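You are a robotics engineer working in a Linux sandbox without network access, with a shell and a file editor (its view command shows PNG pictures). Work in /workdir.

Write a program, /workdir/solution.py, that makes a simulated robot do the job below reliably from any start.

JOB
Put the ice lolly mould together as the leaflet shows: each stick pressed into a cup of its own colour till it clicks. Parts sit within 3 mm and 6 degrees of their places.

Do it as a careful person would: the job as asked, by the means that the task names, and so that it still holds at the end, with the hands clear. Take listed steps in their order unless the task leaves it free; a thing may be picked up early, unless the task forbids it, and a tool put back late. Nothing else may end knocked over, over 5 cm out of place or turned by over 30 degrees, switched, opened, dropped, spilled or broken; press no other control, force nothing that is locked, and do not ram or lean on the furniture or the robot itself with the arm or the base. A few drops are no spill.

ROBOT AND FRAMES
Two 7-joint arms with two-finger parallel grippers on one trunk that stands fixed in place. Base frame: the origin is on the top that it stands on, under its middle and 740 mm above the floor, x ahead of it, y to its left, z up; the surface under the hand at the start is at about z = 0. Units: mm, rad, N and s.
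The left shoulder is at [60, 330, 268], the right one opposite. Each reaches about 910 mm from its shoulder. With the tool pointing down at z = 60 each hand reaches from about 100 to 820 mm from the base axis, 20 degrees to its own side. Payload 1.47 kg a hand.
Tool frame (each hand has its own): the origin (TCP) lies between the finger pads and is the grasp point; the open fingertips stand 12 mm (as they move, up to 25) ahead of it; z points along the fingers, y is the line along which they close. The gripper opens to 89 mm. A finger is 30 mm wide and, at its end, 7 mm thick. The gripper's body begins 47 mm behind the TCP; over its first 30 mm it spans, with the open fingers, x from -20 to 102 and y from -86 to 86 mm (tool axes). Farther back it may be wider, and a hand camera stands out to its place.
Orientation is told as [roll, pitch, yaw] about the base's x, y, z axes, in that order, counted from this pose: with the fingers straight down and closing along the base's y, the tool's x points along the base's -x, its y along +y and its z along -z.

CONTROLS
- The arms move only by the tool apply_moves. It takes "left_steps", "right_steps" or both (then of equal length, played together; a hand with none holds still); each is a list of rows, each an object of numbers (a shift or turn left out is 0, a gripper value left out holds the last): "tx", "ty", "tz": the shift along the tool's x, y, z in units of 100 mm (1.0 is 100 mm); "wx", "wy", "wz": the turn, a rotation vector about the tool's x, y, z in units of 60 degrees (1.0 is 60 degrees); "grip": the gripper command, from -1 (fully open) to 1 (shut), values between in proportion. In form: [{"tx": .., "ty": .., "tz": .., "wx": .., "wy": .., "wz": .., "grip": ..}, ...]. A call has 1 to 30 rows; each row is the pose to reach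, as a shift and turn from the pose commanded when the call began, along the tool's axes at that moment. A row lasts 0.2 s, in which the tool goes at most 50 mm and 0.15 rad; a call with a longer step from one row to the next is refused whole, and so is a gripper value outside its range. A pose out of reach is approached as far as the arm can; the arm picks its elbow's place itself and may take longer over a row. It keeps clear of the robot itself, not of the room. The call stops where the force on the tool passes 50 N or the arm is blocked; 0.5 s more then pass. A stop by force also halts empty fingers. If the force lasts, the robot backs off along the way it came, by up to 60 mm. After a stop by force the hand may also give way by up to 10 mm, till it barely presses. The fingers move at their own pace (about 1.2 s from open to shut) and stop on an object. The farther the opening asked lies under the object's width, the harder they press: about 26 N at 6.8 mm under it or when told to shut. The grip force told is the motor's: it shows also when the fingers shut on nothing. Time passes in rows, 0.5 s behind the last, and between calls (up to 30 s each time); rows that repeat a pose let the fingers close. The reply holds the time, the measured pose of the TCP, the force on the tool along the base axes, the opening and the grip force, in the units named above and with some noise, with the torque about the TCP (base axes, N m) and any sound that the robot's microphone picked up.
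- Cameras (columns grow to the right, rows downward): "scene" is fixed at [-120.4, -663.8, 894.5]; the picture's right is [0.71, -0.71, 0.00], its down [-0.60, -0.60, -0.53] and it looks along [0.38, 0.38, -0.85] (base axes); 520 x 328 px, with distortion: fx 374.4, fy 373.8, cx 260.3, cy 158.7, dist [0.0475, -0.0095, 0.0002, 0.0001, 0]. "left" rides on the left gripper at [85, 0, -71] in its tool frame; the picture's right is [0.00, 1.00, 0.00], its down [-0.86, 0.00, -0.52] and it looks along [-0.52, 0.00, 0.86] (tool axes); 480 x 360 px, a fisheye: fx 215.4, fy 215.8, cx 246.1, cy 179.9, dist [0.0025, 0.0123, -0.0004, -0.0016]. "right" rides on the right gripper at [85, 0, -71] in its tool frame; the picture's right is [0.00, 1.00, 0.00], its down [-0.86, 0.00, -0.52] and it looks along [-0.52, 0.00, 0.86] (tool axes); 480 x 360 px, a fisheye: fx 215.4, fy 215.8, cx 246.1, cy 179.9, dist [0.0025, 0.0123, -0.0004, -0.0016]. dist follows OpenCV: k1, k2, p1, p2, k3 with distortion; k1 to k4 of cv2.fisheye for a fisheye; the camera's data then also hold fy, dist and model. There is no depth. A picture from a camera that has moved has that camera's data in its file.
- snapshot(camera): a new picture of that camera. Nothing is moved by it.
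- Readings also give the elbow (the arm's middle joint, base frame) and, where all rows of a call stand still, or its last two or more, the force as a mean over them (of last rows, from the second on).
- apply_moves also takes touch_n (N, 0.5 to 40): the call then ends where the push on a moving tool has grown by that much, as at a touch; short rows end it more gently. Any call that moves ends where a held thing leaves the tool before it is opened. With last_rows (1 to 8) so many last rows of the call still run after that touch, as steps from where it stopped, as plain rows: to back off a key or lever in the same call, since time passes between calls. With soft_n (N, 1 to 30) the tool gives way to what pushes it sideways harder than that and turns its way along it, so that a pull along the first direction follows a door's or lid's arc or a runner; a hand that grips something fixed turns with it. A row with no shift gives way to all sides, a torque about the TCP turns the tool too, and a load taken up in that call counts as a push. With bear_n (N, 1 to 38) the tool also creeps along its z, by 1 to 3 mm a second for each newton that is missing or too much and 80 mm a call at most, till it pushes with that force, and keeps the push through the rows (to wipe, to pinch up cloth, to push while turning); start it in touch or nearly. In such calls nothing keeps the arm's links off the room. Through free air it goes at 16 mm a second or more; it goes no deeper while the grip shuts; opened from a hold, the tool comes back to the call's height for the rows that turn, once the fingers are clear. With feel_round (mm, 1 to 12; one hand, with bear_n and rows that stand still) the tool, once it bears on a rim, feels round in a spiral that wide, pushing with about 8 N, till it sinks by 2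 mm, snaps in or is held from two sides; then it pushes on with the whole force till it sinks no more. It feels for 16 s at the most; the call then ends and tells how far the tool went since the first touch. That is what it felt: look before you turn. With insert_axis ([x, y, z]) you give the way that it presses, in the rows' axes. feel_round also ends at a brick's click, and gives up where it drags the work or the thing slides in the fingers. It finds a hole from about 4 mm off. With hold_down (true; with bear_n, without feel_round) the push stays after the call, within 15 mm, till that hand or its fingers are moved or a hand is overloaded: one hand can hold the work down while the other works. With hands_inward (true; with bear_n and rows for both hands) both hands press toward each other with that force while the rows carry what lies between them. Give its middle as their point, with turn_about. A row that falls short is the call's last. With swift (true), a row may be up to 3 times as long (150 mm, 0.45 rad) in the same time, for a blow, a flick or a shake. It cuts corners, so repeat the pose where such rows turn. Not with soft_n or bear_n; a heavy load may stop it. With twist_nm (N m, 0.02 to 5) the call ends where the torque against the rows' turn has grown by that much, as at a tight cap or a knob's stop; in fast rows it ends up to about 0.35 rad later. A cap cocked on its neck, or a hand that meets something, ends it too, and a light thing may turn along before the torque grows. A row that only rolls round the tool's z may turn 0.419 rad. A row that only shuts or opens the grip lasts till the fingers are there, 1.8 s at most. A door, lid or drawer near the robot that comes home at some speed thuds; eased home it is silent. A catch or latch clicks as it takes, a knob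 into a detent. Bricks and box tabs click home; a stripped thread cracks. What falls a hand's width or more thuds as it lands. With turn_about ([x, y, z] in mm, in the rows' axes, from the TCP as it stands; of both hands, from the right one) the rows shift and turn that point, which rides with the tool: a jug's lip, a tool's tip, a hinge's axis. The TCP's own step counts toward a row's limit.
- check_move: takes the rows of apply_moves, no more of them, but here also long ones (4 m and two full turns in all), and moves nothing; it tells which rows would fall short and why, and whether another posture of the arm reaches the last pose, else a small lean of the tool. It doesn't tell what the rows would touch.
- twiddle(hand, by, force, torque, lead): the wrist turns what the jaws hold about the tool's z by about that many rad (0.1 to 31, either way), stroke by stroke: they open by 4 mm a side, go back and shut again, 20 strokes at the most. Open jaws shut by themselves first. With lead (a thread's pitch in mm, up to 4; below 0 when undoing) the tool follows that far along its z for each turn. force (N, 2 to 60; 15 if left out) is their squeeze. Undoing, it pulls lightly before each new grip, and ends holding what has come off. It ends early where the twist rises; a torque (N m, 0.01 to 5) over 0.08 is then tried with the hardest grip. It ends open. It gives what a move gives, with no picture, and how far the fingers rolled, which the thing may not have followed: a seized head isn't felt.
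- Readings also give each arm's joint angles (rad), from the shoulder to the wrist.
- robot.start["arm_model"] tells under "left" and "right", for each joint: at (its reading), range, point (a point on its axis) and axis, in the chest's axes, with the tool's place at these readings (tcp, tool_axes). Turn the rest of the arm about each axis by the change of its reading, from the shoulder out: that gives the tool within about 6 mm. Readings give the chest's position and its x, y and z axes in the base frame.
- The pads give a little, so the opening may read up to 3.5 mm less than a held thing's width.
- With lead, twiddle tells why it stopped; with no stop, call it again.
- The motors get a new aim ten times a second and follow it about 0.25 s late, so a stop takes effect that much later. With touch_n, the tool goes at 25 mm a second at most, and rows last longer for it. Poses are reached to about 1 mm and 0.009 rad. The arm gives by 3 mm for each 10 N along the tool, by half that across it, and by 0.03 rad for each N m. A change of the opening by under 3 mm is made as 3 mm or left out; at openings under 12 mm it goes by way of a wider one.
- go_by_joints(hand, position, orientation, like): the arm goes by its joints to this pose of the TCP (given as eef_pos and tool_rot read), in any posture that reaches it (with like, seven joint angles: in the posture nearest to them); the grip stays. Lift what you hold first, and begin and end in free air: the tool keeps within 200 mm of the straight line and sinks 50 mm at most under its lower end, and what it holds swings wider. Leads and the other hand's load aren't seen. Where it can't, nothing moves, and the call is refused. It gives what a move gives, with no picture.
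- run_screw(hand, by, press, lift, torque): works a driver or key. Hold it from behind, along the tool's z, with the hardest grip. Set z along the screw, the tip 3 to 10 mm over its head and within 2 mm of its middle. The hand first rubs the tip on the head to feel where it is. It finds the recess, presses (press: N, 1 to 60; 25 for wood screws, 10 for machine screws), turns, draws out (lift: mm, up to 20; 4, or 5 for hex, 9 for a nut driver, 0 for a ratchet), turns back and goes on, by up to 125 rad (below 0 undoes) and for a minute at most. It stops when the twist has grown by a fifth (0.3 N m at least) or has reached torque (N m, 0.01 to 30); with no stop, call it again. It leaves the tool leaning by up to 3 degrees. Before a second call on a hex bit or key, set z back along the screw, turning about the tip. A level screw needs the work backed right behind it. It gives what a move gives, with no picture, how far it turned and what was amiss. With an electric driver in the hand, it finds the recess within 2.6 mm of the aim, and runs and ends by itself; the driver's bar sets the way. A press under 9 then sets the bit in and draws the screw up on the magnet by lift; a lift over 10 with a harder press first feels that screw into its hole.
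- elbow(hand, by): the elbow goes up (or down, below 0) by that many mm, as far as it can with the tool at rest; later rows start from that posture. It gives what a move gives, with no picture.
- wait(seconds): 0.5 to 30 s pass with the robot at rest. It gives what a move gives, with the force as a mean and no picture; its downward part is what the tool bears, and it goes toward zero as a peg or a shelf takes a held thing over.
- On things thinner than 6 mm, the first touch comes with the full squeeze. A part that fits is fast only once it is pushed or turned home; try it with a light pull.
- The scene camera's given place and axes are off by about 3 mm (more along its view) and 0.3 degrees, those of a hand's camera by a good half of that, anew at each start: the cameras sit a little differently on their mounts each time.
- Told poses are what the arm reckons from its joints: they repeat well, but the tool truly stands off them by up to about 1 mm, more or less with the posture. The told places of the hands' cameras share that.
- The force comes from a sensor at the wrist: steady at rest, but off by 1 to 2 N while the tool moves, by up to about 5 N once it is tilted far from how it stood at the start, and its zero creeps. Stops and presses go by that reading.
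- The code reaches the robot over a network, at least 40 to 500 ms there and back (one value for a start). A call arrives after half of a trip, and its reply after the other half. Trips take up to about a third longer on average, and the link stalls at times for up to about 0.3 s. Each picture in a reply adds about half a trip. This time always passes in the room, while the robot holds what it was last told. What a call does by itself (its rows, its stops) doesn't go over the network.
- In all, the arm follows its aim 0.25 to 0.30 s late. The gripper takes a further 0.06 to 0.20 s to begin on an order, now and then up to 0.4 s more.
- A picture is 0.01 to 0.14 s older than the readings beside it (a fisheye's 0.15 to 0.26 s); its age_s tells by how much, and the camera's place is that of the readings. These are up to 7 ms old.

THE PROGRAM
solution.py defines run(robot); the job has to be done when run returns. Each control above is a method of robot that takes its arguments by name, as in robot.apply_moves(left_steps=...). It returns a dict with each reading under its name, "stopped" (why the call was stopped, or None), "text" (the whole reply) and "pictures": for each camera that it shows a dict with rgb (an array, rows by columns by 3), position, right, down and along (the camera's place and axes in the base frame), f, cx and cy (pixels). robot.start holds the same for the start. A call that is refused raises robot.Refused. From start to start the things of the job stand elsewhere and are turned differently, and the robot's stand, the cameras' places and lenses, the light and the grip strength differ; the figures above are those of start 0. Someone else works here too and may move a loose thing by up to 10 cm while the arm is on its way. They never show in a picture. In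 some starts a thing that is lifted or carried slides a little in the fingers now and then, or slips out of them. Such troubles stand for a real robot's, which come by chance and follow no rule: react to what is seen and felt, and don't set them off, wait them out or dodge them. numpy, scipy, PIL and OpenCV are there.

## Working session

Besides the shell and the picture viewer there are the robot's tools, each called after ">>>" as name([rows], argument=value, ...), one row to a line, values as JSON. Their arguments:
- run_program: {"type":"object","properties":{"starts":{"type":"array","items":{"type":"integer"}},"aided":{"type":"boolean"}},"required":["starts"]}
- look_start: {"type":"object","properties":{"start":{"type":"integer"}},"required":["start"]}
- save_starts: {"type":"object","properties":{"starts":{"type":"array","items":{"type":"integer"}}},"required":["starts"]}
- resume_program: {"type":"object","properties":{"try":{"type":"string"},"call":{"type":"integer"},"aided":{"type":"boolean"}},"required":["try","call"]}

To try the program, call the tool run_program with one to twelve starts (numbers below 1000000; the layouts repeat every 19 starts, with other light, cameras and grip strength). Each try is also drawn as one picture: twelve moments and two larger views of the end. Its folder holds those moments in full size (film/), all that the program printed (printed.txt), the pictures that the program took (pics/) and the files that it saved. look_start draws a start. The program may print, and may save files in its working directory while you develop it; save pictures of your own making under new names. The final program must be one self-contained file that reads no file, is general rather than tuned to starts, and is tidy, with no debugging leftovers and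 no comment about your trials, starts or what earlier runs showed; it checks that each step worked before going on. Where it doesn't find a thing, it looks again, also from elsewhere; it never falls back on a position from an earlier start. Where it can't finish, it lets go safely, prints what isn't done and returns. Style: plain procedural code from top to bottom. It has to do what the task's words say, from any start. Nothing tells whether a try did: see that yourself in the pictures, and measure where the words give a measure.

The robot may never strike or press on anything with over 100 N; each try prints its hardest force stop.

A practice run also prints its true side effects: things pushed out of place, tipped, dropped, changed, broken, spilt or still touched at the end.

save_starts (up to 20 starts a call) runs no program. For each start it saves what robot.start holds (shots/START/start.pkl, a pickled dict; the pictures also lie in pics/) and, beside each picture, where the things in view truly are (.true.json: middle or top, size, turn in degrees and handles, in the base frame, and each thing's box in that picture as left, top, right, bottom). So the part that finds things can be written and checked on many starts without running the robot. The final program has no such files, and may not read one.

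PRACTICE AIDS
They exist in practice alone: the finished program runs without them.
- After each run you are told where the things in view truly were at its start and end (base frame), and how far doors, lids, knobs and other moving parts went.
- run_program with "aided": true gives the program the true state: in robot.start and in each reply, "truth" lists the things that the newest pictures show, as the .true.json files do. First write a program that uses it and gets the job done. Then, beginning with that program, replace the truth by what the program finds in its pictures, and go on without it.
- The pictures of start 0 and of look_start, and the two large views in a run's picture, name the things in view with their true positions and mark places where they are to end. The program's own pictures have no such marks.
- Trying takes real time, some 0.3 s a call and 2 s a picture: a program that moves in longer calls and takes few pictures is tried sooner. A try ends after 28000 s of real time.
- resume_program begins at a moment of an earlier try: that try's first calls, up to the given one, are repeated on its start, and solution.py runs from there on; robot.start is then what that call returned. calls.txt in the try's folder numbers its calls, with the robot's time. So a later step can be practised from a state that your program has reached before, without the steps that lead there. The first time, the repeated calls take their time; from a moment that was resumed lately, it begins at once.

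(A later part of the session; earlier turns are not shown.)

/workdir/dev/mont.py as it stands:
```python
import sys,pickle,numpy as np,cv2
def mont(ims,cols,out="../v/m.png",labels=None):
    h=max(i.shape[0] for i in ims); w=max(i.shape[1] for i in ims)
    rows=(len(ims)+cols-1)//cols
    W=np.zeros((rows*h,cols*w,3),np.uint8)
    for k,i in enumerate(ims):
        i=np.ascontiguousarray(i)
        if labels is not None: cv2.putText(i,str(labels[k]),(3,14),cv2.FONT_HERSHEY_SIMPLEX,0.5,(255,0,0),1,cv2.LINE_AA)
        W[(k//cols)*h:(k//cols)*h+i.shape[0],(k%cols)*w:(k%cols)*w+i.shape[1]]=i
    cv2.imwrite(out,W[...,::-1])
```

```bash
cd /workdir; cat src/d_job.py
```

```text
# ---------------------------------------------------------------- looking

def snap(job, hand):
    picture = job['robot'].snapshot(camera=hand)['pictures'][hand]
    return make_view(picture, tool(job, hand), gap(job, hand), job['mounts'][hand], job['gains'][hand])


def look_from(job, hand, eye, target=None, yaw=None):
    """A view with the fingers down and the camera at a place, or None where the arm can't get there."""
    wish = tool(job, hand) if yaw is None else turn(Z, yaw) @ DOWN
    goals = np.array([shift(*eye) @ turn(Z, a) @ DOWN @ shift(-85, 0, 71) for a in np.radians(np.arange(0, 360, 15))])
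    points, boxes = obstacles(job, np.array(eye)), gripper_boxes(0, FULL_GAP)
    costs = strain(job, hand, goals) + [(0.4 if yaw is None else 3) * angle_between(wish, goal) for goal in goals]
    costs += [np.inf if clearance(goal, boxes, points) < 25 or goal[0, 3] > WORK_AREA[0][1] else 0 for goal in goals]
    if target is not None:
        costs += 5 * ramp(goals[:, :3, 0] @ unit(target - eye), -0.03, 0.17)
    for i in np.argsort(costs)[:3]:
        if np.isfinite(costs[i]) and travel(job, hand, goals[i], opening=None if job['held'] else FULL_GAP):
            return snap(job, hand)
    return None


def hand_for(point):
    return 'left' if point[1] > -40 else 'right'


def look_round(job, hand, eyes, target=None, yaw=None):
    park(job, other(hand))
    views = [look_from(job, hand, eye, target, yaw) for eye in eyes]
    return [view for view in views if view]


def area_round(point, reach):
    return (point[0] - reach, point[0] + reach), (point[1] - reach, point[1] + reach)


def follow_fixture(job, name, views, needed=0.3):
    """Keeps the rack's or the stand's pose up to date. Tells whether the views show it."""
    edges, old = RACK_EDGES if name == 'rack' else STAND_EDGES, job['fixtures'].get(name)
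    if old is None:
        pose, support = find_fixture(edges, views, area_round(np.mean([view['eye'] for view in views], 0), 330))
    else:
        riders = [dict(part, pose=inverse(old) @ part['pose']) for part in seated(job) if name == 'rack']
        pose, support = fit_fixture(old, edges, views, (4, 3, 2, 2), riders)
        if support < 0.72:
            heading = np.arctan2(old[1, 0], old[0, 0])
            found, better = find_fixture(edges, views, area_round(old[:2, 3], 130), heading, riders)
            if better > support + 0.1:
                pose, support = found, better
    if support > needed:
        job['fixtures'][name] = pose
    return support > needed


def look_at_rack(job, hand, height):
    """Looks at the rack from over both its ends. Gives the views if they show it."""
    rack = job['fixtures']['rack']
    views = look_round(job, hand, [carry(rack, (side * 60, 0, height)) for side in (1, -1)], rack[:3, 3])
    return views if views and follow_fixture(job, 'rack', views) else []


def check_seats(job, views):
    """Strikes a hole's parts off the list of those done where the views show the hole without their colour."""
    rack = job['fixtures']['rack']
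    gone = [hole for kind, hole in job['done'] if views and kind == 'cup'
            and match_seat(job['plan'][hole], carry(rack, (*HOLES[hole], 0)), views, rack)['score'] < -650]
    job['done'] = [(kind, hole) for kind, hole in job['done'] if hole not in gone]


def near_views(views, point, reach):
    return [view for view in views if apart(view['eye'], point) < reach]


def calibrate(job, hand):
    """Finds how a hand's camera sits from views of the rack with the hand turned different ways."""
    centre, views = job['fixtures']['rack'][:3, 3], []
    bearing = np.arctan2(*(centre - job['arms'][hand]['shoulder'])[1::-1]) / 2
    for yaw in bearing + np.array([-1.4, 0, 1.4]):
        views += look_round(job, hand, [centre + (-45 * np.cos(yaw), -45 * np.sin(yaw), 250)], yaw=yaw)
    mount, rack = fit_mount(job['fixtures']['rack'], views)
    if len(views) < 2 or any(fit_fixture(rack, RACK_EDGES, [remount(view, mount)], (2,))[1] < 0.3 for view in views):
        return None
    job['fixtures']['rack'], job['mounts'][hand] = rack, job['mounts'][hand] @ mount
    return mount


def survey(job):
    """Looks over the whole work area, from other places in each round, and lists what is there."""
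    x, y, z = ((0, 0, 0), (70, 60, 20), (-30, -60, 60), (110, -20, 60))[job['surveys'] % 4]
    job['surveys'] += 1
    eyes = dict(left=((185, 130), (145, -10), (225, -150)), right=((205, -300), (225, -450), (145, -580)))
    views = {hand: look_round(job, hand, [(a + x, b + y, 330 + z) for a, b in eyes[hand]], yaw=0.0) for hand in HANDS}
    every = views['left'] + views['right']
    if not every:
        return
    if 'leaflet' not in job['fixtures']:
        pose, plan, score = read_leaflet(every)
        if score > 0.3:
            job['fixtures']['leaflet'], job['printed'] = pose, plan
    job['clutter'] = find_clutter(every, WORK_AREA)
    if not follow_fixture(job, 'rack', every):
        return
    for hand in ('right', 'left'):
        mount = None if hand in job['calibrated'] else calibrate(job, hand)
        if mount is not None:
            job['calibrated'].add(hand)
            views[hand] = [remount(view, mount) for view in views[hand]]
    every = views['left'] + views['right']
    follow_fixture(job, 'stand', views['right'] or every)
    if job['plan'] is None and job['printed']:
        rack = job['fixtures']['rack']
        job['fixtures']['rack'] = rack if rack[0, 1] > 0 else rack @ turn(Z, np.pi)
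        job['plan'] = job['printed']
    check_seats(job, every)
    job['loose'] = []
    for area in (WORK_AREA, WHOLE_TOP)[:job['surveys']]:
        if len(job['loose'] + job['done']) < 2 * len(HOLES):
            found, job['unsure'] = find_parts(every, job['fixtures'], seated(job) + job['loose'], area)
            job['loose'] += found
    sort_out(job)


def seat_error(job, part, hole):
    """How far a part is from a seat: sideways, upward, and in angle."""
    off = inverse(seat_pose(job, part['kind'], hole)) @ part['pose']
    angle = min(angle_between(off, flip) for flip in (np.eye(4), turn(Z, np.pi)))
    return np.linalg.norm(carry(off, 55 * Z)[:2]), off[2, 3], angle


def sort_out(job):
    """Counts a loose cup that sits in its hole as done, and leaves a stick in its cup to be pressed home."""
    for hole, colour in enumerate(job['plan'] or ()):
        for part in job['loose']:
            aside, up, angle = seat_error(job, part, hole)
            if part['colour'] != colour or (('cup', hole) in job['done']) == (part['kind'] == 'cup'):
                continue
            if part['kind'] == 'cup' and aside < 4 and abs(up) < 6 and angle < 0.14:
                job['done'].append(('cup', hole))
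            elif part['kind'] == 'cup' or aside > 7 or up > 25 or angle > 0.3:
                continue
            job['loose'] = [one for one in job['loose'] if one is not part]


def renew(job, views, point):
    """Renews all that is known round a point. Tells whether the views make plain what is there."""
    for name in ('rack', 'stand'):
        if name in job['fixtures'] and near_views(views, job['fixtures'][name][:3, 3], 170):
            follow_fixture(job, name, views)
    kept = []
    for part in job['loose']:
        distance = apart(middle(part), point)
        if distance > 150:
            kept.append(part)
        elif distance > 30:
            again = judge_part(fit_part(part, views, job['fixtures'], (3, 2), (3,) * 6), views, job['fixtures'])
            if again['score'] > -150:
                kept.append(part if again['support'] < part['support'] else again)
    found, unsure = find_parts(views, job['fixtures'], seated(job) + kept, area_round(point, 140))
    job['loose'] = kept + found
    job['unsure'] = [(colour, spot) for colour, spot in job['unsure'] if apart(spot, point) > 50]
    sort_out(job)
    return any(apart(middle(part), point) < 35 for part in found) or all(apart(spot, point) > 35 for _, spot in unsure)


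def look_closely(job, hand, point):
    """Looks at a spot from two sides, and from others if that leaves it unclear. Gives the last views."""
    along = job['fixtures']['stand'][:3, 0] if 'stand' in job['fixtures'] else Y
    along = along if along @ (tool(job, hand)[:3, 3] - point) > 0 else -along
    toward = unit((job['arms'][hand]['shoulder'] - point) * (1, 1, 0))
    for angle, reach in ((0, 60), (1.6, 55), (0.8, 90)):
        aside = carry(turn(Z, angle), reach * along)
        views = look_round(job, hand, [np.r_[point[:2], 250] + side * aside for side in (1, -1)], point)
        if len(views) < 2:
            views += look_round(job, hand, [np.r_[point[:2], 290] + side * 70 * toward for side in (1, -1)], point)
        if not views or renew(job, views, point):
            break
    return views


def see_held(job, views, fresh=False):
    """Measures how the part sits in the fingers: it may have slid down, and in a fresh grasp it may have swung."""
    held = job['held']
    now, grasp = tool(job, held['hand']), held['grasp']
    views = without(views, [part for part in job['loose'] + seated(job) if part['colour'] == held['part']['colour']])
    known, pinch = now @ inverse(grasp['pose']), now @ shift(z=15)
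    closing, level = np.abs(grasp['pose'][:3, 1]), 1 - known[2, :3] ** 2
    firm = np.r_[0.2 + (5 if fresh else 10) * level + 5 * closing, np.full(3, 10 if fresh else 30)] / len(views)
    slid = [shift(z=-slide) @ known for slide in (0, 7, 14, 21)]
    swung = [pinch @ turn(axis, angle) @ inverse(pinch) @ known
             for axis in (X, Y, Z) for angle in (-0.45, -0.2, 0.2, 0.45)]
    fits = []
    for poses, stiffness, bonus in ((slid, firm, 1.3), (swung, np.r_[0.3 + 3 * closing, 0.1, 0.1, 0.1], 1.6)):
        if not fits or (fresh and fits[0]['support'] < 0.55):
            for pose in poses:
                fit = fit_part(dict(held['part'], pose=pose), views, {}, (6, 4, 3, 2), stiffness)
                fits.append(judge_part(fit, views, {}))
            fits = [max(fits, key=lambda fit: fit['edges'] * fit['support'] * (bonus if fit is fits[0] else 1))]
    if fits[0]['support'] > 0.45 and fits[0]['edges'] > 10:
        held['grasp'] = dict(grasp, pose=inverse(fits[0]['pose']) @ now)


# ---------------------------------------------------------------- choosing

def seat_costs(job, kind, hole):
    """For each hand and each grasp, the cost of seating a part so."""
    return {hand: ways_to_seat(job, hand, job['grasps'][kind], kind, hole)[0].min(1) for hand in HANDS}


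def ways_on(job, kind, grasp, taker_costs):
    """The cheapest grasps with which the other hand can take a part over, each with its cost."""
    grasps = job['grasps'][kind]
    costs = taker_costs + [one['cost'] for one in grasps]
    order = np.argsort(costs)[:min(40, np.isfinite(costs).sum())]
    room = fit_together(grasp, [grasps[i] for i in order])
    ways = [(costs[i] + crowding(space - 1), grasps[i]) for i, space in zip(order, room) if space > 2]
    return sorted(ways, key=lambda way: way[0])


def ways_to_pick(job, part, seats, tweaks):
    """Ways to pick a part up that lead on to its seat, each with its cost."""
    free = free_grasps(job, part, tweaks)[:90]
    ways = []
    for hand in HANDS if free else ():
        costs = [way['cost'] for way in free] + strain(job, hand, np.array([part['pose'] @ way['aim'] for way in free]))
        for rank, i in enumerate(np.argsort(costs)[:np.isfinite(costs).sum()]):
            onward = seats[hand][free[i]['index']]
            if onward > 6 and rank < 14:
                passes = ways_on(job, part['kind'], free[i]['grasp'], seats[other(hand)])
                onward = min(onward, 6 + passes[0][0] if passes else np.inf, 14 + seats[hand].min())
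            if np.isfinite(onward):
                ways.append(dict(free[i], cost=costs[i] + onward, hand=hand))
    return ways


def best_way(job, parts, seats):
    """The cheapest way to pick one of some parts up, or None. Finer variants are tried while all ways are awkward."""
    ways = []
    for tweaks in TWEAKS:
        if all(way['cost'] > 20 for way in ways):
            ways += [way for part in parts for way in ways_to_pick(job, part, seats, tweaks)]
    return min(ways, key=lambda way: way['cost'], default=None)


def ways_to_meet(job, takers):
    """Poses in the air at which the held part can change hands, cheapest first."""
    giver, grasp = job['held']['hand'], job['held']['grasp']
    across = -Y if giver == 'left' else Y
    things = [middle(part) for part in job['loose']] + [job['fixtures']['rack'][:3, 3]]
    ways = []
    for cost, taken in takers:
        a, b = grasp['pose'], taken['pose']
        side = unit(a[:3, 2] - b[:3, 2])
        down = unit(np.cross(side, np.cross(a[:3, 2] + b[:3, 2] - 0.01 * a[:3, 0], side)))
        level = np.eye(4)
        level[:3, :3] = np.array([-Z, across, np.cross(-Z, across)]).T @ np.array([down, side, np.cross(down, side)])
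        level = level @ shift(*(a[:3, 3] + b[:3, 3]) / -2)
        for place in ((220, 20, 235), (300, 60, 235), (240, -80, 235)):
            beneath = 2 * ramp(min(apart(thing, place) for thing in things), 160, 40)
            for yaw in (-0.6, 0, 0.6):
                for roll in (-0.35, 0, 0.35):
                    ways.append(dict(cost=cost + beneath + 0.3 * abs(yaw) + abs(roll), grasp=taken,
                                     pose=shift(*place) @ turn(Z, yaw) @ turn(X, roll) @ level))
    giving = strain(job, giver, np.array([way['pose'] @ grasp['pose'] for way in ways]))
    taking = strain(job, other(giver), np.array([way['pose'] @ way['grasp']['pose'] for way in ways]))
    ways = [dict(way, cost=way['cost'] + extra) for way, extra in zip(ways, giving + taking) if np.isfinite(extra)]
    ways.sort(key=lambda way: way['cost'])
    return [way for way in ways[:12] if min(room_for(one, way['pose'], 30, obstacles(job, way['pose'][:3, 3]))
                                            for one in (grasp, way['grasp'])) > 20]


# ---------------------------------------------------------------- handling

def close_on(job, hand, goal, grasp, spare):
    """Feels its way to a grasp and shuts the fingers. Backs out and tells so if that fails."""
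    start, back = tool(job, hand), goal @ shift(z=-APPROACH)
    move(job, hand, [back, goal], step=5, touch_n=5)
    short = (inverse(tool(job, hand)) @ goal)[2, 3]
    if job['reply']['stopped'] and short < 5:
        move(job, hand, [tool(job, hand) @ shift(z=-0.7)])
    if short < 5:
        set_gap(job, hand, 0)
        if grasp['width'] - 7.5 < gap(job, hand) < grasp['width'] + 5:
            return True
        set_gap(job, hand, grasp['width'] + spare)
    move(job, hand, [back, start] if short < APPROACH - 5 else [start], step=20)
    return False


def draw_out(job, hand, part):
    """Draws a grasped part out sideways if some of it lies under the rack's top."""
    rack, start = job['fixtures']['rack'], tool(job, hand)
    local = carry(inverse(rack) @ part['pose'], SKIN[part['kind']])
< truncated lines 293-314 >
... fit_part(part, views + [view, view], job['fixtures'], (5, 4, 3, 2))
    if judge_part(seen, [view], job['fixtures'])['support'] < 0.3:
        job['shunned'][hand].append((goal, 1))
        return 'moved'
    if not close_on(job, hand, seen['pose'] @ way['aim'], grasp, way['spare']):
        job['shunned'][hand].append((goal, 2))
        return 'missed'
    job['loose'] = [one for one in job['loose'] if one is not part]
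    job['held'] = dict(hand=hand, part=part, grasp=grasp)
    draw_out(job, hand, seen)
    low = tool(job, hand)
    move(job, hand, [shift(z=55) @ low], step=12)
    move(job, hand, [raised(tool(job, hand), low[2, 3] + 90)], step=30)
    see_held(job, [snap(job, hand)], fresh=True)
    return 'held'


def hand_over(job, takers):
    """Passes the held part to the other hand in the air. Tells whether that worked."""
    held = job['held']
    giver, taker = held['hand'], other(held['hand'])
    for way in ways_to_meet(job, takers)[:4]:
        grasp = way['grasp']
        park(job, taker)
        given, goal = way['pose'] @ held['grasp']['pose'], way['pose'] @ grasp['pose']
        if not travel(job, giver, given, [given @ shift(z=-90)]):
            job['shunned'][giver].append((given, 3))
            continue
        if not travel(job, taker, goal @ shift(z=-150), [goal], grasp['width'] + 22):
            job['shunned'][taker].append((goal, 3))
            continue
        move(job, taker, [goal @ shift(z=-60)], opening=grasp['width'] + 22)
        see_held(job, [snap(job, giver), snap(job, taker)], fresh=True)
        goal = tool(job, giver) @ inverse(held['grasp']['pose']) @ grasp['pose']
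        fits = fit_together(held['grasp'], [grasp])[0] >= 0 and in_reach(job, taker, [goal])
        if not fits or not close_on(job, taker, goal, grasp, 22):
            job['shunned'][taker].append((way['pose'] @ grasp['pose'], 3))
            move(job, taker, [tool(job, taker) @ shift(z=-90)])
            return False
        pose = tool(job, giver) @ inverse(held['grasp']['pose'])
        set_gap(job, giver, held['grasp']['width'] + 12)
        job['held'] = dict(held, hand=taker, grasp=dict(grasp, pose=inverse(pose) @ tool(job, taker)))
        move(job, giver, [tool(job, giver) @ shift(z=-90)], step=20)
        see_held(job, [snap(job, giver), snap(job, taker)], fresh=True)
        park(job, giver)
        return True
    park(job, taker)
    return False


def let_go(job):
    hand, grasp = job['held']['hand'], job['held']['grasp']
    job['held'] = None
    set_gap(job, hand, grasp['width'] + 13)
    move(job, hand, [shift(z=45) @ tool(job, hand)], step=15)
    move(job, hand, [shift(z=35) @ tool(job, hand)], opening=FULL_GAP)


def height_over(job, hand, goal):
    return tool(job, hand)[2, 3] - goal[2, 3]


def lower_cup(job, seat):
    """Lowers the held cup into its hole and lets go. Leans it a little to each side if its foot rests on the rim."""
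    hand, band = job['held']['hand'], shift(z=65)
    for lean in ((0, 0, 0), (0.07, 0, 0), (-0.07, 0, 0), (0, 0.08, 0), (0, -0.08, 0)):
        goal = seat @ band @ turn(lean) @ inverse(band) @ job['held']['grasp']['pose']
        move(job, hand, [shift(z=66) @ goal])
        if move(job, hand, [shift(z=11) @ goal], step=5, touch_n=6):
            move(job, hand, [shift(z=-5) @ goal], step=3, touch_n=4)
        if height_over(job, hand, goal) < 12:
            let_go(job)
            return 'seated'
        move(job, hand, [raised(tool(job, hand), goal[2, 3] + 66)], step=15)
    return 'stuck'


def push(job, hand):
    """Pushes down on what the hand touches till it clicks, harder if need be, and eases off again."""
    for force in (24, 36):
        if not job['clicked']:
            down = -Z @ tool(job, hand)[:3, :3]
            act(job, 'apply_moves', **{hand + '_steps': [{}] * 6}, bear_n=force, insert_axis=down.tolist())
    move(job, hand, [shift(z=0.3 * max(0.0, job['reply'][hand + '_ft_force'][2])) @ tool(job, hand)])


def press_stick(job, seat):
    """Presses the held stick into its cup and lets go. Tries a little to each side if its plug rests on the rim."""
    hand, grasp = job['held']['hand'], job['held']['grasp']
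    goal = seat @ grasp['pose']
    move(job, hand, [shift(z=62) @ goal])
    move(job, hand, [shift(z=28) @ goal], step=5, touch_n=6)
    if height_over(job, hand, goal) > 38:
        move(job, hand, [raised(tool(job, hand), goal[2, 3] + 62)], step=15)
        return 'stuck'
    job['clicked'] = False
    for offset in ((0, 0), (3, 0), (-3, 0), (0, 2.5), (0, -2.5)):
        aim = seat @ shift(*offset) @ grasp['pose']
        if any(offset):
            move(job, hand, [shift(z=8) @ tool(job, hand), shift(z=15) @ aim], step=4)
        move(job, hand, [shift(z=-5) @ aim], step=3, touch_n=18)
        push(job, hand)
        if job['clicked'] or height_over(job, hand, goal) < 1:
            break
    let_go(job)
    return 'seated' if job['clicked'] else 'left in the cup'


def press_home(job, hole):
    """Feels with shut fingers for a stick in a cup and presses it down. Tells whether one is home there."""
    top = seat_pose(job, 'stick', hole) @ shift(z=HEIGHT['stick'] + tip_reach(0))
    goals = np.array([top @ turn(Z, yaw) @ DOWN for yaw in np.radians(np.arange(0, 360, 30))])
    points, boxes = obstacles(job, top[:3, 3]), gripper_boxes(0, 0)
    room = [crowding(clearance(shift(z=-4) @ goal, boxes, points)) for goal in goals]
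    ways = sorted((cost, hand, i) for hand in HANDS for i, cost in enumerate(strain(job, hand, goals) + room)
                  if np.isfinite(cost))
    for _, hand, i in ways[:4]:
        park(job, other(hand))
        if travel(job, hand, shift(z=45) @ goals[i], [goals[i]], opening=0):
            set_gap(job, hand, 0)
            move(job, hand, [shift(z=-5) @ goals[i]], step=3, touch_n=4)
            job['clicked'] = False
            felt = job['reply']['stopped'] and height_over(job, hand, goals[i]) > -3
            if felt:
                push(job, hand)
            home = felt and (job['clicked'] or abs(height_over(job, hand, goals[i])) < 2.5)
            move(job, hand, [shift(z=45) @ tool(job, hand)], step=15)
            return home
    return False


def seat_held(job, hole, flip, rack_seen):
    """Carries the held part over its seat, measures both and puts it in. Gives what came of it.

    The rack has to show from over the seat, unless it has just been seen from higher up.
    """
    held = job['held']
    hand, kind = held['hand'], held['part']['kind']
    hover = shift(z=70 if kind == 'cup' else 62)
    park(job, other(hand))
    goal = seat_pose(job, kind, hole) @ flip @ held['grasp']['pose']
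    if np.linalg.norm((hover @ goal - tool(job, hand))[:3, 3]) > 15 or angle_between(goal, tool(job, hand)) > 0.2:
        if not travel(job, hand, hover @ goal, [goal]):
            job['shunned'][hand].append((goal, 30))
            return 'out of reach'
    view = snap(job, hand)
    part = dict(held['part'], pose=tool(job, hand) @ inverse(held['grasp']['pose']))
    if not follow_fixture(job, 'rack', without([view], [part]), 0.42) and not rack_seen:
        return 'rack seen' if look_at_rack(job, hand, 350) else 'rack lost'
    see_held(job, [view])
    seat = seat_pose(job, kind, hole) @ flip
    goal = seat @ held['grasp']['pose']
    if np.linalg.norm((hover @ goal - tool(job, hand))[:3, 3]) > 15 or angle_between(goal, tool(job, hand)) > 0.2:
        return 'moved'
    outcome = lower_cup(job, seat) if kind == 'cup' else press_stick(job, seat)
    if outcome == 'stuck':
        job['shunned'][hand].append((goal, 12))
    return outcome


def put_down(job):
    """Lays the held part on a free spot of the table, or where it is if no such spot is in reach."""
    hand, part, grasp = (job['held'][key] for key in ('hand', 'part', 'grasp'))
    body = carry(inverse(grasp['pose']), SKIN[part['kind']])
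    park(job, other(hand))
    spots = np.array([(x, y, 0.0) for x in range(160, 381, 40) for y in range(-640, 241, 40)])
    room = [apart(obstacles(job, spot), spot).min(initial=130) for spot in spots]
    costs = np.abs(np.linalg.norm(spots - job['arms'][hand]['shoulder'], axis=1) - 450) / 10 - room
    height = max(body[:, 2].max() - 2, tip_reach(0))
    spots = spots[np.argsort(costs)[:6]]
    for goal in [shift(x, y, height) @ turn(Z, yaw) @ DOWN for x, y, _ in spots for yaw in (0, 1.5, -1.5)]:
        if travel(job, hand, shift(z=70) @ goal, [goal]):
            break
    move(job, hand, [shift(z=height - tool(job, hand)[2, 3]) @ tool(job, hand)], step=5, touch_n=4)
    let_go(job)


def ways_to_regrasp(job, hole, cost):
    """Grasps by the other hand that lead to a seat, at once or by handing the part back, each with its cost."""
    hand, grasp, kind = job['held']['hand'], job['held']['grasp'], job['held']['part']['kind']
    seats = seat_costs(job, kind, hole)
    takers, back = ways_on(job, kind, grasp, seats[other(hand)]), 8 + seats[hand].min()
    if back >= min([cost - 6] + [way[0] for way in takers]):
        return takers
    leans = np.array([abs(one['pose'][2, 2]) for one in job['grasps'][kind]])
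    sideways = ways_on(job, kind, grasp, np.where(leans < 0.3, leans, np.inf))
    return [(back + extra, one) for extra, one in sideways if ways_on(job, kind, one, seats[hand])]


def deliver(job, hole):
    """Brings the held part to its seat, by way of the other hand if need be. Gives what came of it."""
    kind, outcomes = job['held']['part']['kind'], []
    while len(outcomes) < 9 and outcomes.count('stuck') < 2 and 'rack lost' not in outcomes:
        costs, flips = ways_to_seat(job, job['held']['hand'], [job['held']['grasp']], kind, hole)
        cost = costs.min()
        takers = ways_to_regrasp(job, hole, cost) if cost > 8 else []
        if takers and takers[0][0] + 6 < min(cost, 30):
            outcomes.append(hand_over(job, takers[:4]))
        elif cost < 30:
            outcomes.append(seat_held(job, hole, flips[costs.argmin()], outcomes[-1:] == ['rack seen']))
        else:
            outcomes.append('stuck')
        if not job['held']:
            return outcomes[-1]
    put_down(job)
    return 'put down'


def candidates(job, kind, colour):
    return [part for part in job['loose'] if part['kind'] == kind and part['colour'] == colour]


def on_rack(job, parts):
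    return [part for part in parts if is_over(job['fixtures'], 'rack', middle(part))]


def fill(job, kind, hole):
    """Fetches a part for a hole and seats it. Gives what came of it."""
    colour = job['plan'][hole]
    wanted = job['plan'].count(colour) - sum(part['kind'] == kind and part['colour'] == colour for part in seated(job))
    if kind == 'stick' and len(candidates(job, kind, colour)) < wanted and press_home(job, hole):
        return 'seated'
    for spot in [spot for one, spot in job['unsure'] if one == colour][:3]:
        if len(candidates(job, kind, colour)) < wanted:
            look_closely(job, hand_for(spot), spot)
    if (kind, hole) in job['done']:
        return 'seated'
    parts = on_rack(job, candidates(job, kind, colour)) or candidates(job, kind, colour)
    if not parts:
        return 'not found'
    rest = [one for one in job['loose'] if all(one is not part for part in parts)]
    seats = seat_costs(dict(job, loose=rest), kind, hole)
    way = best_way(job, parts, seats)
    spot = middle(way['part'] if way else parts[0])
    views = look_closely(job, way['hand'] if way else hand_for(spot), spot)
    parts = [part for part in candidates(job, kind, colour) if apart(middle(part), spot) < 60]
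    if not parts or (kind, hole) in job['done']:
        return 'moved'
    for _ in range(5):
        way = best_way(job, parts, seats)
        outcome = pick_up(job, way, views) if way else 'blocked'
        if outcome != 'out of reach':
            break
    return deliver(job, hole) if outcome == 'held' else outcome


def new_job(robot):
    """All that the program knows, as it stands before the first look.

    fixtures: the poses of the rack, the stand and the leaflet; plan: the colour for each hole;
    loose: the parts still to be seated; unsure: coloured spots that want a closer look;
    done: the kind and hole of each seated part; held: the part in a hand, with the grasp;
    mounts, gains: the corrections of the cameras' poses and colours;
    shunned: poses that did not work, each with a penalty.
    """
    chest = np.array(robot.start['chest position'])
    arms = {hand: dict(model, chest=chest, shoulder=chest + model['point'][0])
            for hand, model in robot.start['arm_model'].items()}
    columns = [(*arm['shoulder'][:2], 70, 340) for arm in arms.values()] + [(*chest[:2], 60, 200)]
    trunk = np.array([(x + radius * np.cos(a), y + radius * np.sin(a), z) for x, y, radius, top in columns
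                      for a in np.arange(0, 6.28, 0.1) for z in range(0, top, 7)])
    return dict(robot=robot, reply=robot.start, arms=arms, trunk=trunk, clutter=np.zeros((0, 3)),
                mounts={hand: np.eye(4) for hand in HANDS}, calibrated=set(), shunned={hand: [] for hand in HANDS},
                gains={hand: white_balance(robot.start['pictures'][hand]) for hand in HANDS},
                grasps={kind: list_grasps(kind) for kind in PIECES}, least_room=1, surveys=0,
                fixtures={}, printed=None, plan=None, loose=[], unsure=[], done=[], held=None, clicked=False)


def run(robot):
    job = new_job(robot)
    while (job['plan'] is None or len(job['calibrated']) < len(HANDS)) and job['surveys'] < 4:
        survey(job)
    if job['plan'] is None:
        print('Nothing is done: the rack or the leaflet was not found.')
        return
    tasks = [(kind, hole) for kind in PIECES for hole in range(len(HOLES))]
    setbacks = dict.fromkeys(tasks, 0)
    while True:
        ready = [(kind, hole) for kind, hole in tasks if (kind, hole) not in job['done'] and setbacks[kind, hole] < 8
                 and (kind == 'cup' or ('cup', hole) in job['done'])]
        if not ready:
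            break
        task = min(ready, key=lambda one: (not on_rack(job, candidates(job, one[0], job['plan'][one[1]])),
                                           tasks.index(one) // 3, setbacks[one]))
        job['least_room'] = np.clip(2 - setbacks[task], -3, 1)
        try:
            outcome = fill(job, *task)
        except Dropped:
            outcome = 'dropped'
        setbacks[task] += 1
        if outcome == 'seated' and task not in job['done']:
            job['done'].append(task)
        if outcome in ('not found', 'dropped', 'put down'):
            survey(job)
        if len(job['done']) == len(tasks):
            check_seats(job, look_at_rack(job, 'right', 300))
    for hand in HANDS:
        park(job, hand)
    for kind, hole in tasks:
        if (kind, hole) not in job['done']:
            print(f"Not done: the {COLOURS[job['plan'][hole]]} {kind} for hole {hole + 1}.")
    if len(job['done']) == len(tasks):
        print('The mould is put together.')
```

```bash
cd /workdir; grep -n "" runs/033_start163/log.txt | sed -n '120,240p' | cut -c1-230
```

```text
120: 521.1 c302     see_held -> right pu-stick[241.0, -456.0, 143.0] t1 y90 sup0.86 sc33 ERR[-0.0, -1.0, -0.6] dt1 dy-0 w8 z[-0.0, -0.0, -1.0] tip[0.3, -0.0, 55.6] gap 8.1 P60 S40
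121: 524.7 c305   see_held -> right pu-stick[218.0, -163.0, 139.0] t0 y99 sup0.64 sc17 ERR[0.3, -1.4, 0.2] dt-1 dy-0 w8 z[-0.0, 0.0, -1.0] tip[0.3, -0.1, 55.4] gap 8.1 P61 S41
122: 528.1 c307   off [-0.5, 0.5, 27.2] F [-0.7, -0.1, -0.5]
123: 528.1 c308   sound: None snap [([217.2, -162.0, 113.2], [-1.9, -1.6, 9.6])]
124: 536.2 c312   press_stick -> seated rack [257.2, -220.0] y-81.0 ERR[0.2, -2.0] 0.0
125: 536.2 c312 fill -> seated
126: 536.2 c312 fill stick 4 orange S42
127: 546.0 c316   check: right hand would fall short: row 7 (row 7: joint 2, 7 at its end (1 is at the shoulder); short by 5.0 mm and 0.017 rad; another posture of the arm reaches the last pose)
128: 546.0 c317   check: right hand would fall short: row 7 (row 7: joint 2, 7 at its end (1 is at the shoulder); short by 5.0 mm and 0.017 rad; another posture of the arm reaches the last pose)
129: 555.3 c321   look_closely -> right [291.0, -551.0, 26.0] views 2 P63 loose 2 or-stick[291.0, -550.0, 23.0] t112 y-131 sup0.86 sc1310 ERR[-0.2, -0.4, -2.7] dt1 dy0 S43
130: 555.3 c321   pick_up right cost 19.8 w48 z[0.0, -0.97, 0.26] tip[0.0, -2.3, 58.3] spare 22 skew 26
131: 572.5 c327     close_on -> True gap 47.3 off [0.7, 0.8, -0.5]
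132: 575.3 c330     see_held -> right or-stick[290.0, -549.0, 113.0] t110 y-131 sup0.86 sc70 ERR[-1.6, -0.1, -2.3] dt-0 dy0 w48 z[-0.05, -0.97, 0.24] tip[0.9, -2.2, 56.0] gap 47.3 P65 S44
133: 575.3 c330   hand_over w8 z[-0.26, 0.0, -0.97] tip[4.8, 0.0, 66.6] S45
134: 587.5 c337     see_held -> right or-stick[298.0, 41.0, 212.0] t54 y172 sup0.66 sc42 ERR[0.5, 0.4, 0.3] dt-1 dy-1 w48 z[-0.05, -0.97, 0.23] tip[1.3, -3.7, 56.7] gap 47.3 P67 S46
135: 593.1 c340     close_on -> True gap 8.1 off [1.1, 0.2, -0.8]
136: 595.9 c344     see_held -> left or-stick[299.0, 41.0, 212.0] t54 y172 sup0.71 sc49 ERR[1.5, 0.2, 0.5] dt-0 dy0 w8 z[-0.26, 0.0, -0.97] tip[4.9, -0.1, 67.4] gap 8.1 P69 S47
137: 604.4 c349   see_held -> left or-stick[227.0, -225.0, 135.0] t0 y99 sup0.82 sc18 ERR[0.4, -2.0, -0.7] dt0 dy0 w8 z[-0.26, 0.0, -0.97] tip[4.8, -0.2, 68.7] gap 8.1 P70 S48
138: 608.4 c351   off [0.1, -0.1, 28.4] F [0.2, 0.0, 2.9]
139: 608.4 c352   sound: None snap [([224.5, -213.8, 125.0], [0.5, 1.3, 9.4])]
140: 617.1 c356   press_stick -> seated rack [257.7, -219.4] y-80.9 ERR[0.7, -1.4] 0.1
141: 617.1 c356 fill -> seated
142: 617.1 c356 fill stick 5 green S49
143: 631.9 c364   look_closely -> right [228.0, -598.0, 17.0] views 2 P72 loose 1 gr-stick[229.0, -598.0, 19.0] t113 y-113 sup0.83 sc1422 ERR[-0.4, -1.2, 0.5] dt2 dy-0 S50
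144: 631.9 c364   pick_up right cost 13.8 w11 z[0.0, -0.87, 0.5] tip[0.0, -7.8, 25.5] spare 22 skew 0
145: 646.5 c370     close_on -> True gap 10.9 off [-0.0, 0.6, 0.4]
146: 649.4 c373     see_held -> right gr-stick[228.0, -597.0, 108.0] t112 y-113 sup0.86 sc8 ERR[0.3, -0.1, -0.0] dt2 dy-0 w11 z[0.0, -0.87, 0.5] tip[0.0, -7.8, 25.5] gap 10.9 P74 S51
147: 649.4 c373   hand_over w24.5 z[0.0, 0.26, -0.97] tip[0.0, -4.8, 66.6] S52
148: 661.8 c380     see_held -> right gr-stick[302.0, 55.0, 217.0] t67 y-180 sup0.89 sc45 ERR[1.0, -2.0, -0.5] dt1 dy0 w11 z[-0.0, -0.88, 0.48] tip[-0.3, -7.5, 25.7] gap 10.9 P76 S53
149: 667.7 c383     close_on -> True gap 23.9 off [0.2, 0.1, 0.5]
150: 670.7 c387     see_held -> left gr-stick[303.0, 56.0, 217.0] t66 y179 sup0.74 sc56 ERR[1.3, -1.1, -0.5] dt0 dy-1 w24.5 z[-0.02, -0.25, -0.97] tip[1.2, 4.9, 65.2] gap 23.9 P78 S54
151: 680.2 c392   see_held -> left gr-stick[235.0, -286.0, 137.0] t0 y-81 sup0.78 sc56 ERR[-0.1, -0.3, -1.9] dt-1 dy-0 w24.5 z[-0.02, -0.25, -0.97] tip[0.8, 5.0, 66.2] gap 23.9 P79 S55
152: 683.6 c394   off [0.5, -0.2, 28.5] F [0.4, 0.2, 0.5]
153: 691.5 c398   off [1.0, -3.5, 3.4] F [-0.5, 2.0, 20.3]
154: 699.2 c403   off [0.3, -6.2, 2.9] F [-0.1, 2.5, 20.3]
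155: 707.0 c408   off [0.1, 0.2, 2.7] F [-0.2, 1.1, 20.6]
156: 714.9 c413   off [2.9, -1.9, 2.6] F [-0.3, 0.0, 19.6]
157: 722.6 c418   off [-2.1, -2.8, 2.3] F [1.7, -0.5, 18.5]
158: 727.7 c421   press_stick -> left in the cup rack [259.1, -218.4] y-81.0 ERR[2.1, -0.4] 0.0
159: 727.7 c421   seat_held -> LEFT IN THE CUP
160: 727.7 c421 fill -> LEFT IN THE CUP
161: 727.7 c421 fill stick 5 green S56
162: 737.3 c427   stop: stopped in row 16 (right hand): the force on the tool changed by as mu  [([236.5, -285.0, 148.0], [-0.2, -0.1, 0.0])]
163: 741.0 c427   off [-0.7, -0.3, 5.8] F [-0.2, -0.1, 0.0]
164: 745.8 c430   off [1.4, 1.2, 6.0] F [-2.7, 0.4, 14.9]
165: 747.4 c431   press_home -> False rack [259.1, -218.4] y-81.0 ERR[2.1, -0.4] 0.0
166: 747.4 c431 fill -> NOT FOUND
167: 747.4 c431 survey 1
168: 757.2 c437   TRUTH MOVED lolly rack [257.0, -218.0, 30.0] -81.0 -> [257.0, -229.0, 30.0] -80.0
169: 757.2 c438   check: left hand would fall short: row 2 (row 2: the arm would meet the robot's body; short by 9.0 mm and 0.0 rad; another posture of the arm reaches the last pose)
170: 757.2 c439   check: left hand would fall short: row 2 (row 2: the arm would meet the robot's body; short by 9.0 mm and 0.0 rad; another posture of the arm reaches the last pose)
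171: 757.2 c440   check: left hand would fall short: row 16 (row 16: the arm would meet the robot's body; short by 0.0 mm and 0.052 rad; another posture of the arm reaches the last pose)
172: 757.2 c441   check: left hand would fall short: row 16 (row 16: the arm would meet the robot's body; short by 0.0 mm and 0.052 rad; another posture of the arm reaches the last pose)
173: 759.6 c443   go_by_joints ['left'] [300.0, 50.0, 280.0] like [0.9, -0.4, -0.0, 2.3, -0.0, 1.3, -2.3] q [0.9, -0.4, -0.0, 2.3, -0.0, 1.3, -2.3]
174: 775.4 c452   go_by_joints ['left'] [250.0, 470.0, 280.0] like [-1.0, -0.9, 0.2, 2.6, 0.2, 1.5, 2.3] q [-1.0, -0.9, 0.2, 2.6, 0.2, 1.5, 2.3]
175: 792.5 c461   check_seats -> 11 P85 S57
176: 792.5 c461 survey -> rack [257.2, -230.5] y-80.8 ERR[0.2, -1.5] -0.8 stand [281.9, -456.8] y-90.1 ERR[-0.1, -1.8] -0.1 leaflet [462.0, -160.0] y-85.0 plan [1, 0, 2, 2, 0, 1] loose 0 unsure [(np.int64(1), [235.0, -265.0]), (np
177: 792.5 c461 fill stick 5 green S58
178: 806.2 c466   stop: stopped in row 15 (right hand): the force on the tool changed by as mu  [([235.1, -296.8, 148.2], [-0.2, -0.4, 1.0])]
179: 809.9 c466   off [-0.5, -0.0, 6.0] F [-0.2, -0.4, 1.0]
180: 814.7 c469   off [2.7, 0.8, 5.9] F [-2.3, -1.1, 16.8]
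181: 816.2 c470   press_home -> False rack [257.2, -230.5] y-80.8 ERR[0.2, -1.5] -0.8
182: 824.1 c476   look_closely -> right [235.0, -265.0, 12.0] views 2 P87 loose 0  S59
183: 824.1 c476 fill -> NOT FOUND
184: 824.1 c476 survey 2
185: 834.5 c482   check: left hand would fall short: row 1, 2 (row 1: the arm would meet the robot's body; short by 55.0 mm and 0.0 rad; another posture of the arm reaches the last pose)
186: 834.5 c483   check: left hand would fall short: row 1, 2 (row 1: the arm would meet the robot's body; short by 55.0 mm and 0.0 rad; another posture of the arm reaches the last pose)
187: 834.5 c484   check: left hand would fall short: row 2, 3, 4, 5, 6, 7, 8, 9, 10, 11, 12, 13, 14, 15, 16 (row 2: the arm would meet the robot's body; short by 10.0 mm and 0.419 rad; another posture of the arm reaches the last p
188: 834.5 c485   check: left hand would fall short: row 2, 3, 4, 5, 6, 7, 8, 9, 10, 11, 12, 13, 14, 15, 16 (row 2: the arm would meet the robot's body; short by 10.0 mm and 0.419 rad; another posture of the arm reaches the last p
189: 836.9 c487   go_by_joints ['left'] [200.0, -70.0, 319.0] like [1.2, -0.2, -0.0, 2.0, -0.0, 1.3, -1.9] q [1.2, -0.2, 0.1, 2.0, 0.0, 1.4, -1.9]
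190: 852.8 c496   go_by_joints ['left'] [250.0, 470.0, 280.0] like [-1.0, -0.9, 0.2, 2.6, 0.2, 1.5, 2.3] q [-1.0, -0.9, 0.2, 2.6, 0.2, 1.5, 2.3]
191: 868.6 c505   check_seats -> 11 P93 S60
192: 868.6 c505 survey -> rack [257.3, -230.9] y-80.7 ERR[0.3, -1.9] -0.7 stand [281.7, -457.5] y-90.3 ERR[-0.3, -2.5] -0.3 leaflet [462.0, -160.0] y-85.0 plan [1, 0, 2, 2, 0, 1] loose 0 unsure [(np.int64(1), [245.0, -275.0]), (np
193: 868.6 c505 fill stick 5 green S61
194: 888.8 c510   stop: stopped in row 15 (right hand): the force on the tool changed by as mu  [([236.3, -297.3, 148.2], [0.0, -0.3, 0.9])]
195: 892.4 c510   off [0.5, -0.0, 6.0] F [0.0, -0.3, 0.9]
196: 897.2 c513   off [2.7, 0.7, 6.2] F [-1.9, -1.5, 16.2]
197: 898.8 c514   press_home -> False rack [257.3, -230.9] y-80.7 ERR[0.3, -1.9] -0.7
198: 916.1 c526   look_closely -> right [245.0, -275.0, 12.0] views 2 P97 loose 1 gr-stick[240.0, -286.0, 79.0] t2 y99 sup0.60 sc558 ERR[2.1, -1.1, -2.5] dt2 dy-0 S62
199: 930.0 c532   look_closely -> right [240.0, -286.0, 79.0] views 2 P99 loose 0  S63
200: 930.0 c532 fill -> MOVED
201: 930.0 c532 fill stick 5 green S64
202: 938.4 c537   stop: stopped in row 15 (right hand): the force on the tool changed by as mu  [([236.8, -296.2, 148.3], [0.0, -0.2, 0.0])]
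203: 942.2 c537   off [0.4, 0.2, 6.1] F [0.0, -0.2, 0.0]
204: 946.9 c540   off [2.4, 0.8, 6.1] F [-2.1, -0.6, 17.0]
205: 948.4 c541   press_home -> False rack [258.1, -230.1] y-80.8 ERR[1.1, -1.1] -0.8
206: 948.4 c541 fill -> NOT FOUND
207: 948.4 c541 survey 3
208: 956.1 c547   check: left hand would fall short: row 2 (row 2: joint 7 at its end (1 is at the shoulder); short by 8.0 mm and 0.0 rad; another posture of the arm reaches the last pose)
209: 956.1 c548   check: left hand would fall short: row 2 (row 2: joint 7 at its end (1 is at the shoulder); short by 8.0 mm and 0.0 rad; another posture of the arm reaches the last pose)
210: 976.3 c559   go_by_joints ['left'] [250.0, 470.0, 280.0] like [-1.0, -0.9, 0.2, 2.6, 0.2, 1.5, 2.3] q [-1.0, -0.9, 0.2, 2.6, 0.2, 1.5, 2.3]
211: 994.9 c568   check_seats -> 11 P105 S65
212: 994.9 c568 survey -> rack [257.6, -230.3] y-80.6 ERR[0.6, -1.3] -0.6 stand [281.9, -456.7] y-90.2 ERR[-0.1, -1.7] -0.2 leaflet [462.0, -160.0] y-85.0 plan [1, 0, 2, 2, 0, 1] loose 0 unsure [(np.int64(1), [235.0, -265.0]), (np
213: 994.9 c568 fill stick 5 green S66
214:1010.9 c573   stop: stopped in row 16 (right hand): the force on the tool changed by as mu  [([237.0, -296.6, 148.1], [0.0, -0.4, 0.4])]
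215:1014.7 c573   off [0.9, 0.1, 5.9] F [0.0, -0.4, 0.4]
216:1019.4 c576   off [3.3, 0.4, 5.9] F [-2.4, -1.3, 17.5]
217:1021.0 c577   press_home -> False rack [257.6, -230.3] y-80.6 ERR[0.6, -1.3] -0.6
218:1028.8 c583   look_closely -> right [235.0, -265.0, 12.0] views 2 P107 loose 0  S67
219:1035.0 c589   look_closely -> right [235.0, -235.0, 12.0] views 2 P109 loose 1  S68
220:1046.1 c595   look_closely -> right [239.0, -285.0, 82.0] views 2 P111 loose 0  S69
221:1046.1 c595 fill -> MOVED
222:1046.1 c595 fill stick 5 green S70
223:1055.0 c600   stop: stopped in row 15 (right hand): the force on the tool changed by as mu  [([236.5, -296.5, 148.2], [-0.2, -0.4, 0.4])]
224:1058.7 c600   off [0.1, -0.3, 6.0] F [-0.2, -0.4, 0.4]
225:1063.5 c603   off [2.0, 0.3, 5.9] F [-2.3, -0.7, 17.1]
226:1065.0 c604   press_home -> False rack [258.1, -229.9] y-80.8 ERR[1.1, -0.9] -0.8
227:1065.0 c604 fill -> NOT FOUND
228:1065.0 c604 survey 4
229:1071.0 c610   check: left hand would fall short: row 1, 2 (row 1: the arm would meet the robot's body; short by 44.0 mm and 0.0 rad; another posture of the arm reaches the last pose)
230:1071.0 c611   check: left hand would fall short: row 2, 3 (row 2: the arm would meet the robot's body; short by 44.0 mm and 0.0 rad; another posture of the arm reaches the last pose)
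231:1071.0 c612   check: left hand would fall short: row 16 (row 16: the arm would meet the robot's body; short by 0.0 mm and 0.349 rad; another posture of the arm reaches the last pose)
232:1071.0 c613   check: left hand would fall short: row 17 (row 17: the arm would meet the robot's body; short by 0.0 mm and 0.349 rad; another posture of the arm reaches the last pose)
233:1073.5 c615   go_by_joints ['left'] [230.0, -10.0, 280.0] like [1.1, -0.3, -0.0, 2.3, -0.0, 1.2, -2.0] q [1.1, -0.3, 0.0, 2.2, 0.0, 1.2, -2.0]
234:1088.0 c624   go_by_joints ['left'] [250.0, 470.0, 280.0] like [-1.0, -0.9, 0.2, 2.6, 0.2, 1.5, 2.3] q [-1.0, -0.9, 0.2, 2.6, 0.2, 1.5, 2.3]
235:1104.0 c633   check_seats -> 11 P117 S71
236:1104.0 c633 survey -> rack [257.8, -230.3] y-80.5 ERR[0.8, -2.3] -0.5 stand [282.1, -457.2] y-90.1 ERR[0.1, -2.2] -0.1 leaflet [462.0, -160.0] y-85.0 plan [1, 0, 2, 2, 0, 1] loose 1 unsure [] mounts [[1.5, -0.3, 3.1], [-0.5, -
237:1104.0 c633 fill stick 5 green S72
238:1118.3 c639   look_closely -> right [240.0, -285.0, 80.0] views 2 P119 loose 0  S73
239:1118.3 c639 fill -> MOVED
240:1123.4 c641 END cpu 164 real 1535 done 11
```

```bash
cd /workdir; cat dev/lib.py | head -80; sed -n '385,432p' runs/033_start163/calls.txt | cut -c1-260; ls runs/033_start163 runs/033_start163/film
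```

```text
import pickle,glob,time,sys
exec(''.join(open(f).read() for f in sorted(glob.glob('/workdir/src/[a-d]_*.py'))))
def load(run): return pickle.load(open((glob.glob(f'/workdir/runs/{run}/log.pkl')+glob.glob(f'/workdir/runs/{run}*/log.pkl'))[0],'rb'))
def tool_of(st,h):
    T=np.eye(4); T[:3,:3]=Rotation.from_euler('xyz',st[h+'_tool_rot']).as_matrix(); T=T@DOWN; T[:3,3]=st[h+'_eef_pos']; return T
def views_of(L):
    out=[]
    for l in L:
        v=make_view(l['pic'],tool_of(l['state'],l['cam']),l['state'][l['cam']+'_finger_gap'],np.eye(4)); v['tag']=l['tag']; v['cam']=l['cam']; v['rgb']=l['pic']['rgb']; out.append(v)
    return out
def truth_of(L):
    T={}
    for l in L:
        for t in l['truth']:
            if 'centre' in t: T[(t['name'],tuple(t['centre']))]=t
    return list(T.values())
def yaw_of(p): return np.degrees(np.arctan2(p[1,0],p[0,0]))
def w180(a): return (a+90)%180-90
def draw(view,parts,fix={},s=2):
    im=cv2.resize(view['rgb'],None,fx=s,fy=s,interpolation=cv2.INTER_CUBIC)
    def dots(P,c):
        for u,v in (project(view,P)+.5)*s-.5:
            if 0<=u<im.shape[1]-1 and 0<=v<im.shape[0]-1: im[int(round(v)),int(round(u))]=c
    for p in parts:
        try: dots(part_outline(view,p)[0],(0,255,255))
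        except Exception as e: pass
    for n,e in (('rack',RACK_EDGES),('stand',STAND_EDGES)):
        if n in fix: dots(fixture_outline(view,fix[n],e)[0],(255,0,0))
    return im
from mont import mont
def rec(run):
    r=pickle.load(open(glob.glob(f'/workdir/runs/{run}/rec.pkl')[0],'rb'))
    for s in r['snaps']: s['pic']['rgb']=cv2.imdecode(s['pic']['rgb'],1)
    d=glob.glob(f'/workdir/runs/{run}/rec.pkl')[0][:-8]
    import os
    r['gains']={h:(white_balance(dict(rgb=cv2.imread(f'{d}/pics/000_{h}.png')[...,::-1])) if os.path.exists(f'{d}/pics/000_{h}.png') and not os.environ.get('NOWB') else np.ones(3,np.float32)) for h in HANDS}
    return r
def vw(r,i,mounts=None):
    s=r['snaps'][i]; mounts=mounts or r['states'][-1]['job']['mounts']
    v=make_view(s['pic'],s['tool'],s['gap'],mounts[s['hand']],r['gains'][s['hand']]); v['rgb']=s['pic']['rgb']; return v
def zoom(view,c,parts=(),size=130,px=450,fix={}):
    c=np.array(c,float); ax,P=window(view,c,px,size/px)
    view=dict(view); im=np.ascontiguousarray(sample(view,'rgb',P)); fr=sample(view,'marks',P)[...,3]
    im[(cv2.dilate(fr,np.ones((3,3)))>0.02)&(fr<=0.02)]=(255,0,0)
    for p in parts:
        pts,n=part_outline(view,p); o,tr=find_edges(view,pts,n,2.5,p['colour'])
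        for q,t in zip(flatten(view,c,ax,pts)*px/size+px/2,tr): cv2.circle(im,(int(q[0]),int(q[1])),1,(0,255,255) if t>.5 else (255,0,255),-1)
    return im[::-1,::-1]
_G={}
def jobof(r,i):
    st=r['states'][i]
    if not _G:
        class R: start=pickle.load(open('/workdir/shots/0/start.pkl','rb'))
        _G.update(new_job(R))
    job=dict(_G,shunned={h:[] for h in HANDS}); job.update(st['job']); job['fixtures']=dict(job['fixtures']); job['reply']=st['reply']
    if job['held']: job['held']=dict(job['held'])
    return job
def heldpart(job):
    h=job['held']; return dict(h['part'],pose=tool(job,h['hand'])@inverse(h['grasp']['pose']))
385 670.7 s apply_moves
386 670.9 s snapshot
387 671.2 s snapshot
388 671.5 s check_move
389 675.8 s apply_moves
390 676.0 s check_move
391 680.2 s apply_moves
392 680.4 s snapshot
393 681.5 s apply_moves
394 683.6 s apply_moves
395 686.8 s apply_moves
396 688.7 s apply_moves
397 690.6 s apply_moves
398 691.5 s apply_moves
399 692.8 s apply_moves
400 694.5 s apply_moves
401 696.4 s apply_moves
402 698.3 s apply_moves
403 699.2 s apply_moves
404 700.9 s apply_moves
405 702.3 s apply_moves
406 704.2 s apply_moves
407 706.1 s apply_moves
408 707.0 s apply_moves
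409 708.7 s apply_moves
410 710.1 s apply_moves
411 712.0 s apply_moves
412 713.9 s apply_moves
413 714.9 s apply_moves
414 716.5 s apply_moves
415 717.9 s apply_moves
416 719.8 s apply_moves
417 721.7 s apply_moves
418 722.6 s apply_moves
419 724.7 s apply_moves
420 726.2 s apply_moves
421 727.7 s apply_moves
422 728.0 s check_move
423 732.4 s apply_moves
424 732.6 s check_move
425 736.3 s apply_moves
426 737.3 s apply_moves
427 741.0 s apply_moves
428 743.0 s apply_moves
429 744.9 s apply_moves
430 745.8 s apply_moves
431 747.4 s apply_moves
432 747.6 s check_move
runs/033_start163:
calls.txt
film
film.png
log.txt
pics
printed.txt
rec.pkl
solution.py

runs/033_start163/film:
00_0s.png
01_36s.png
02_74s.png
03_133s.png
04_195s.png
05_270s.png
06_377s.png
07_520s.png
08_684s.png
09_843s.png
10_990s.png
11_1124s.png
```

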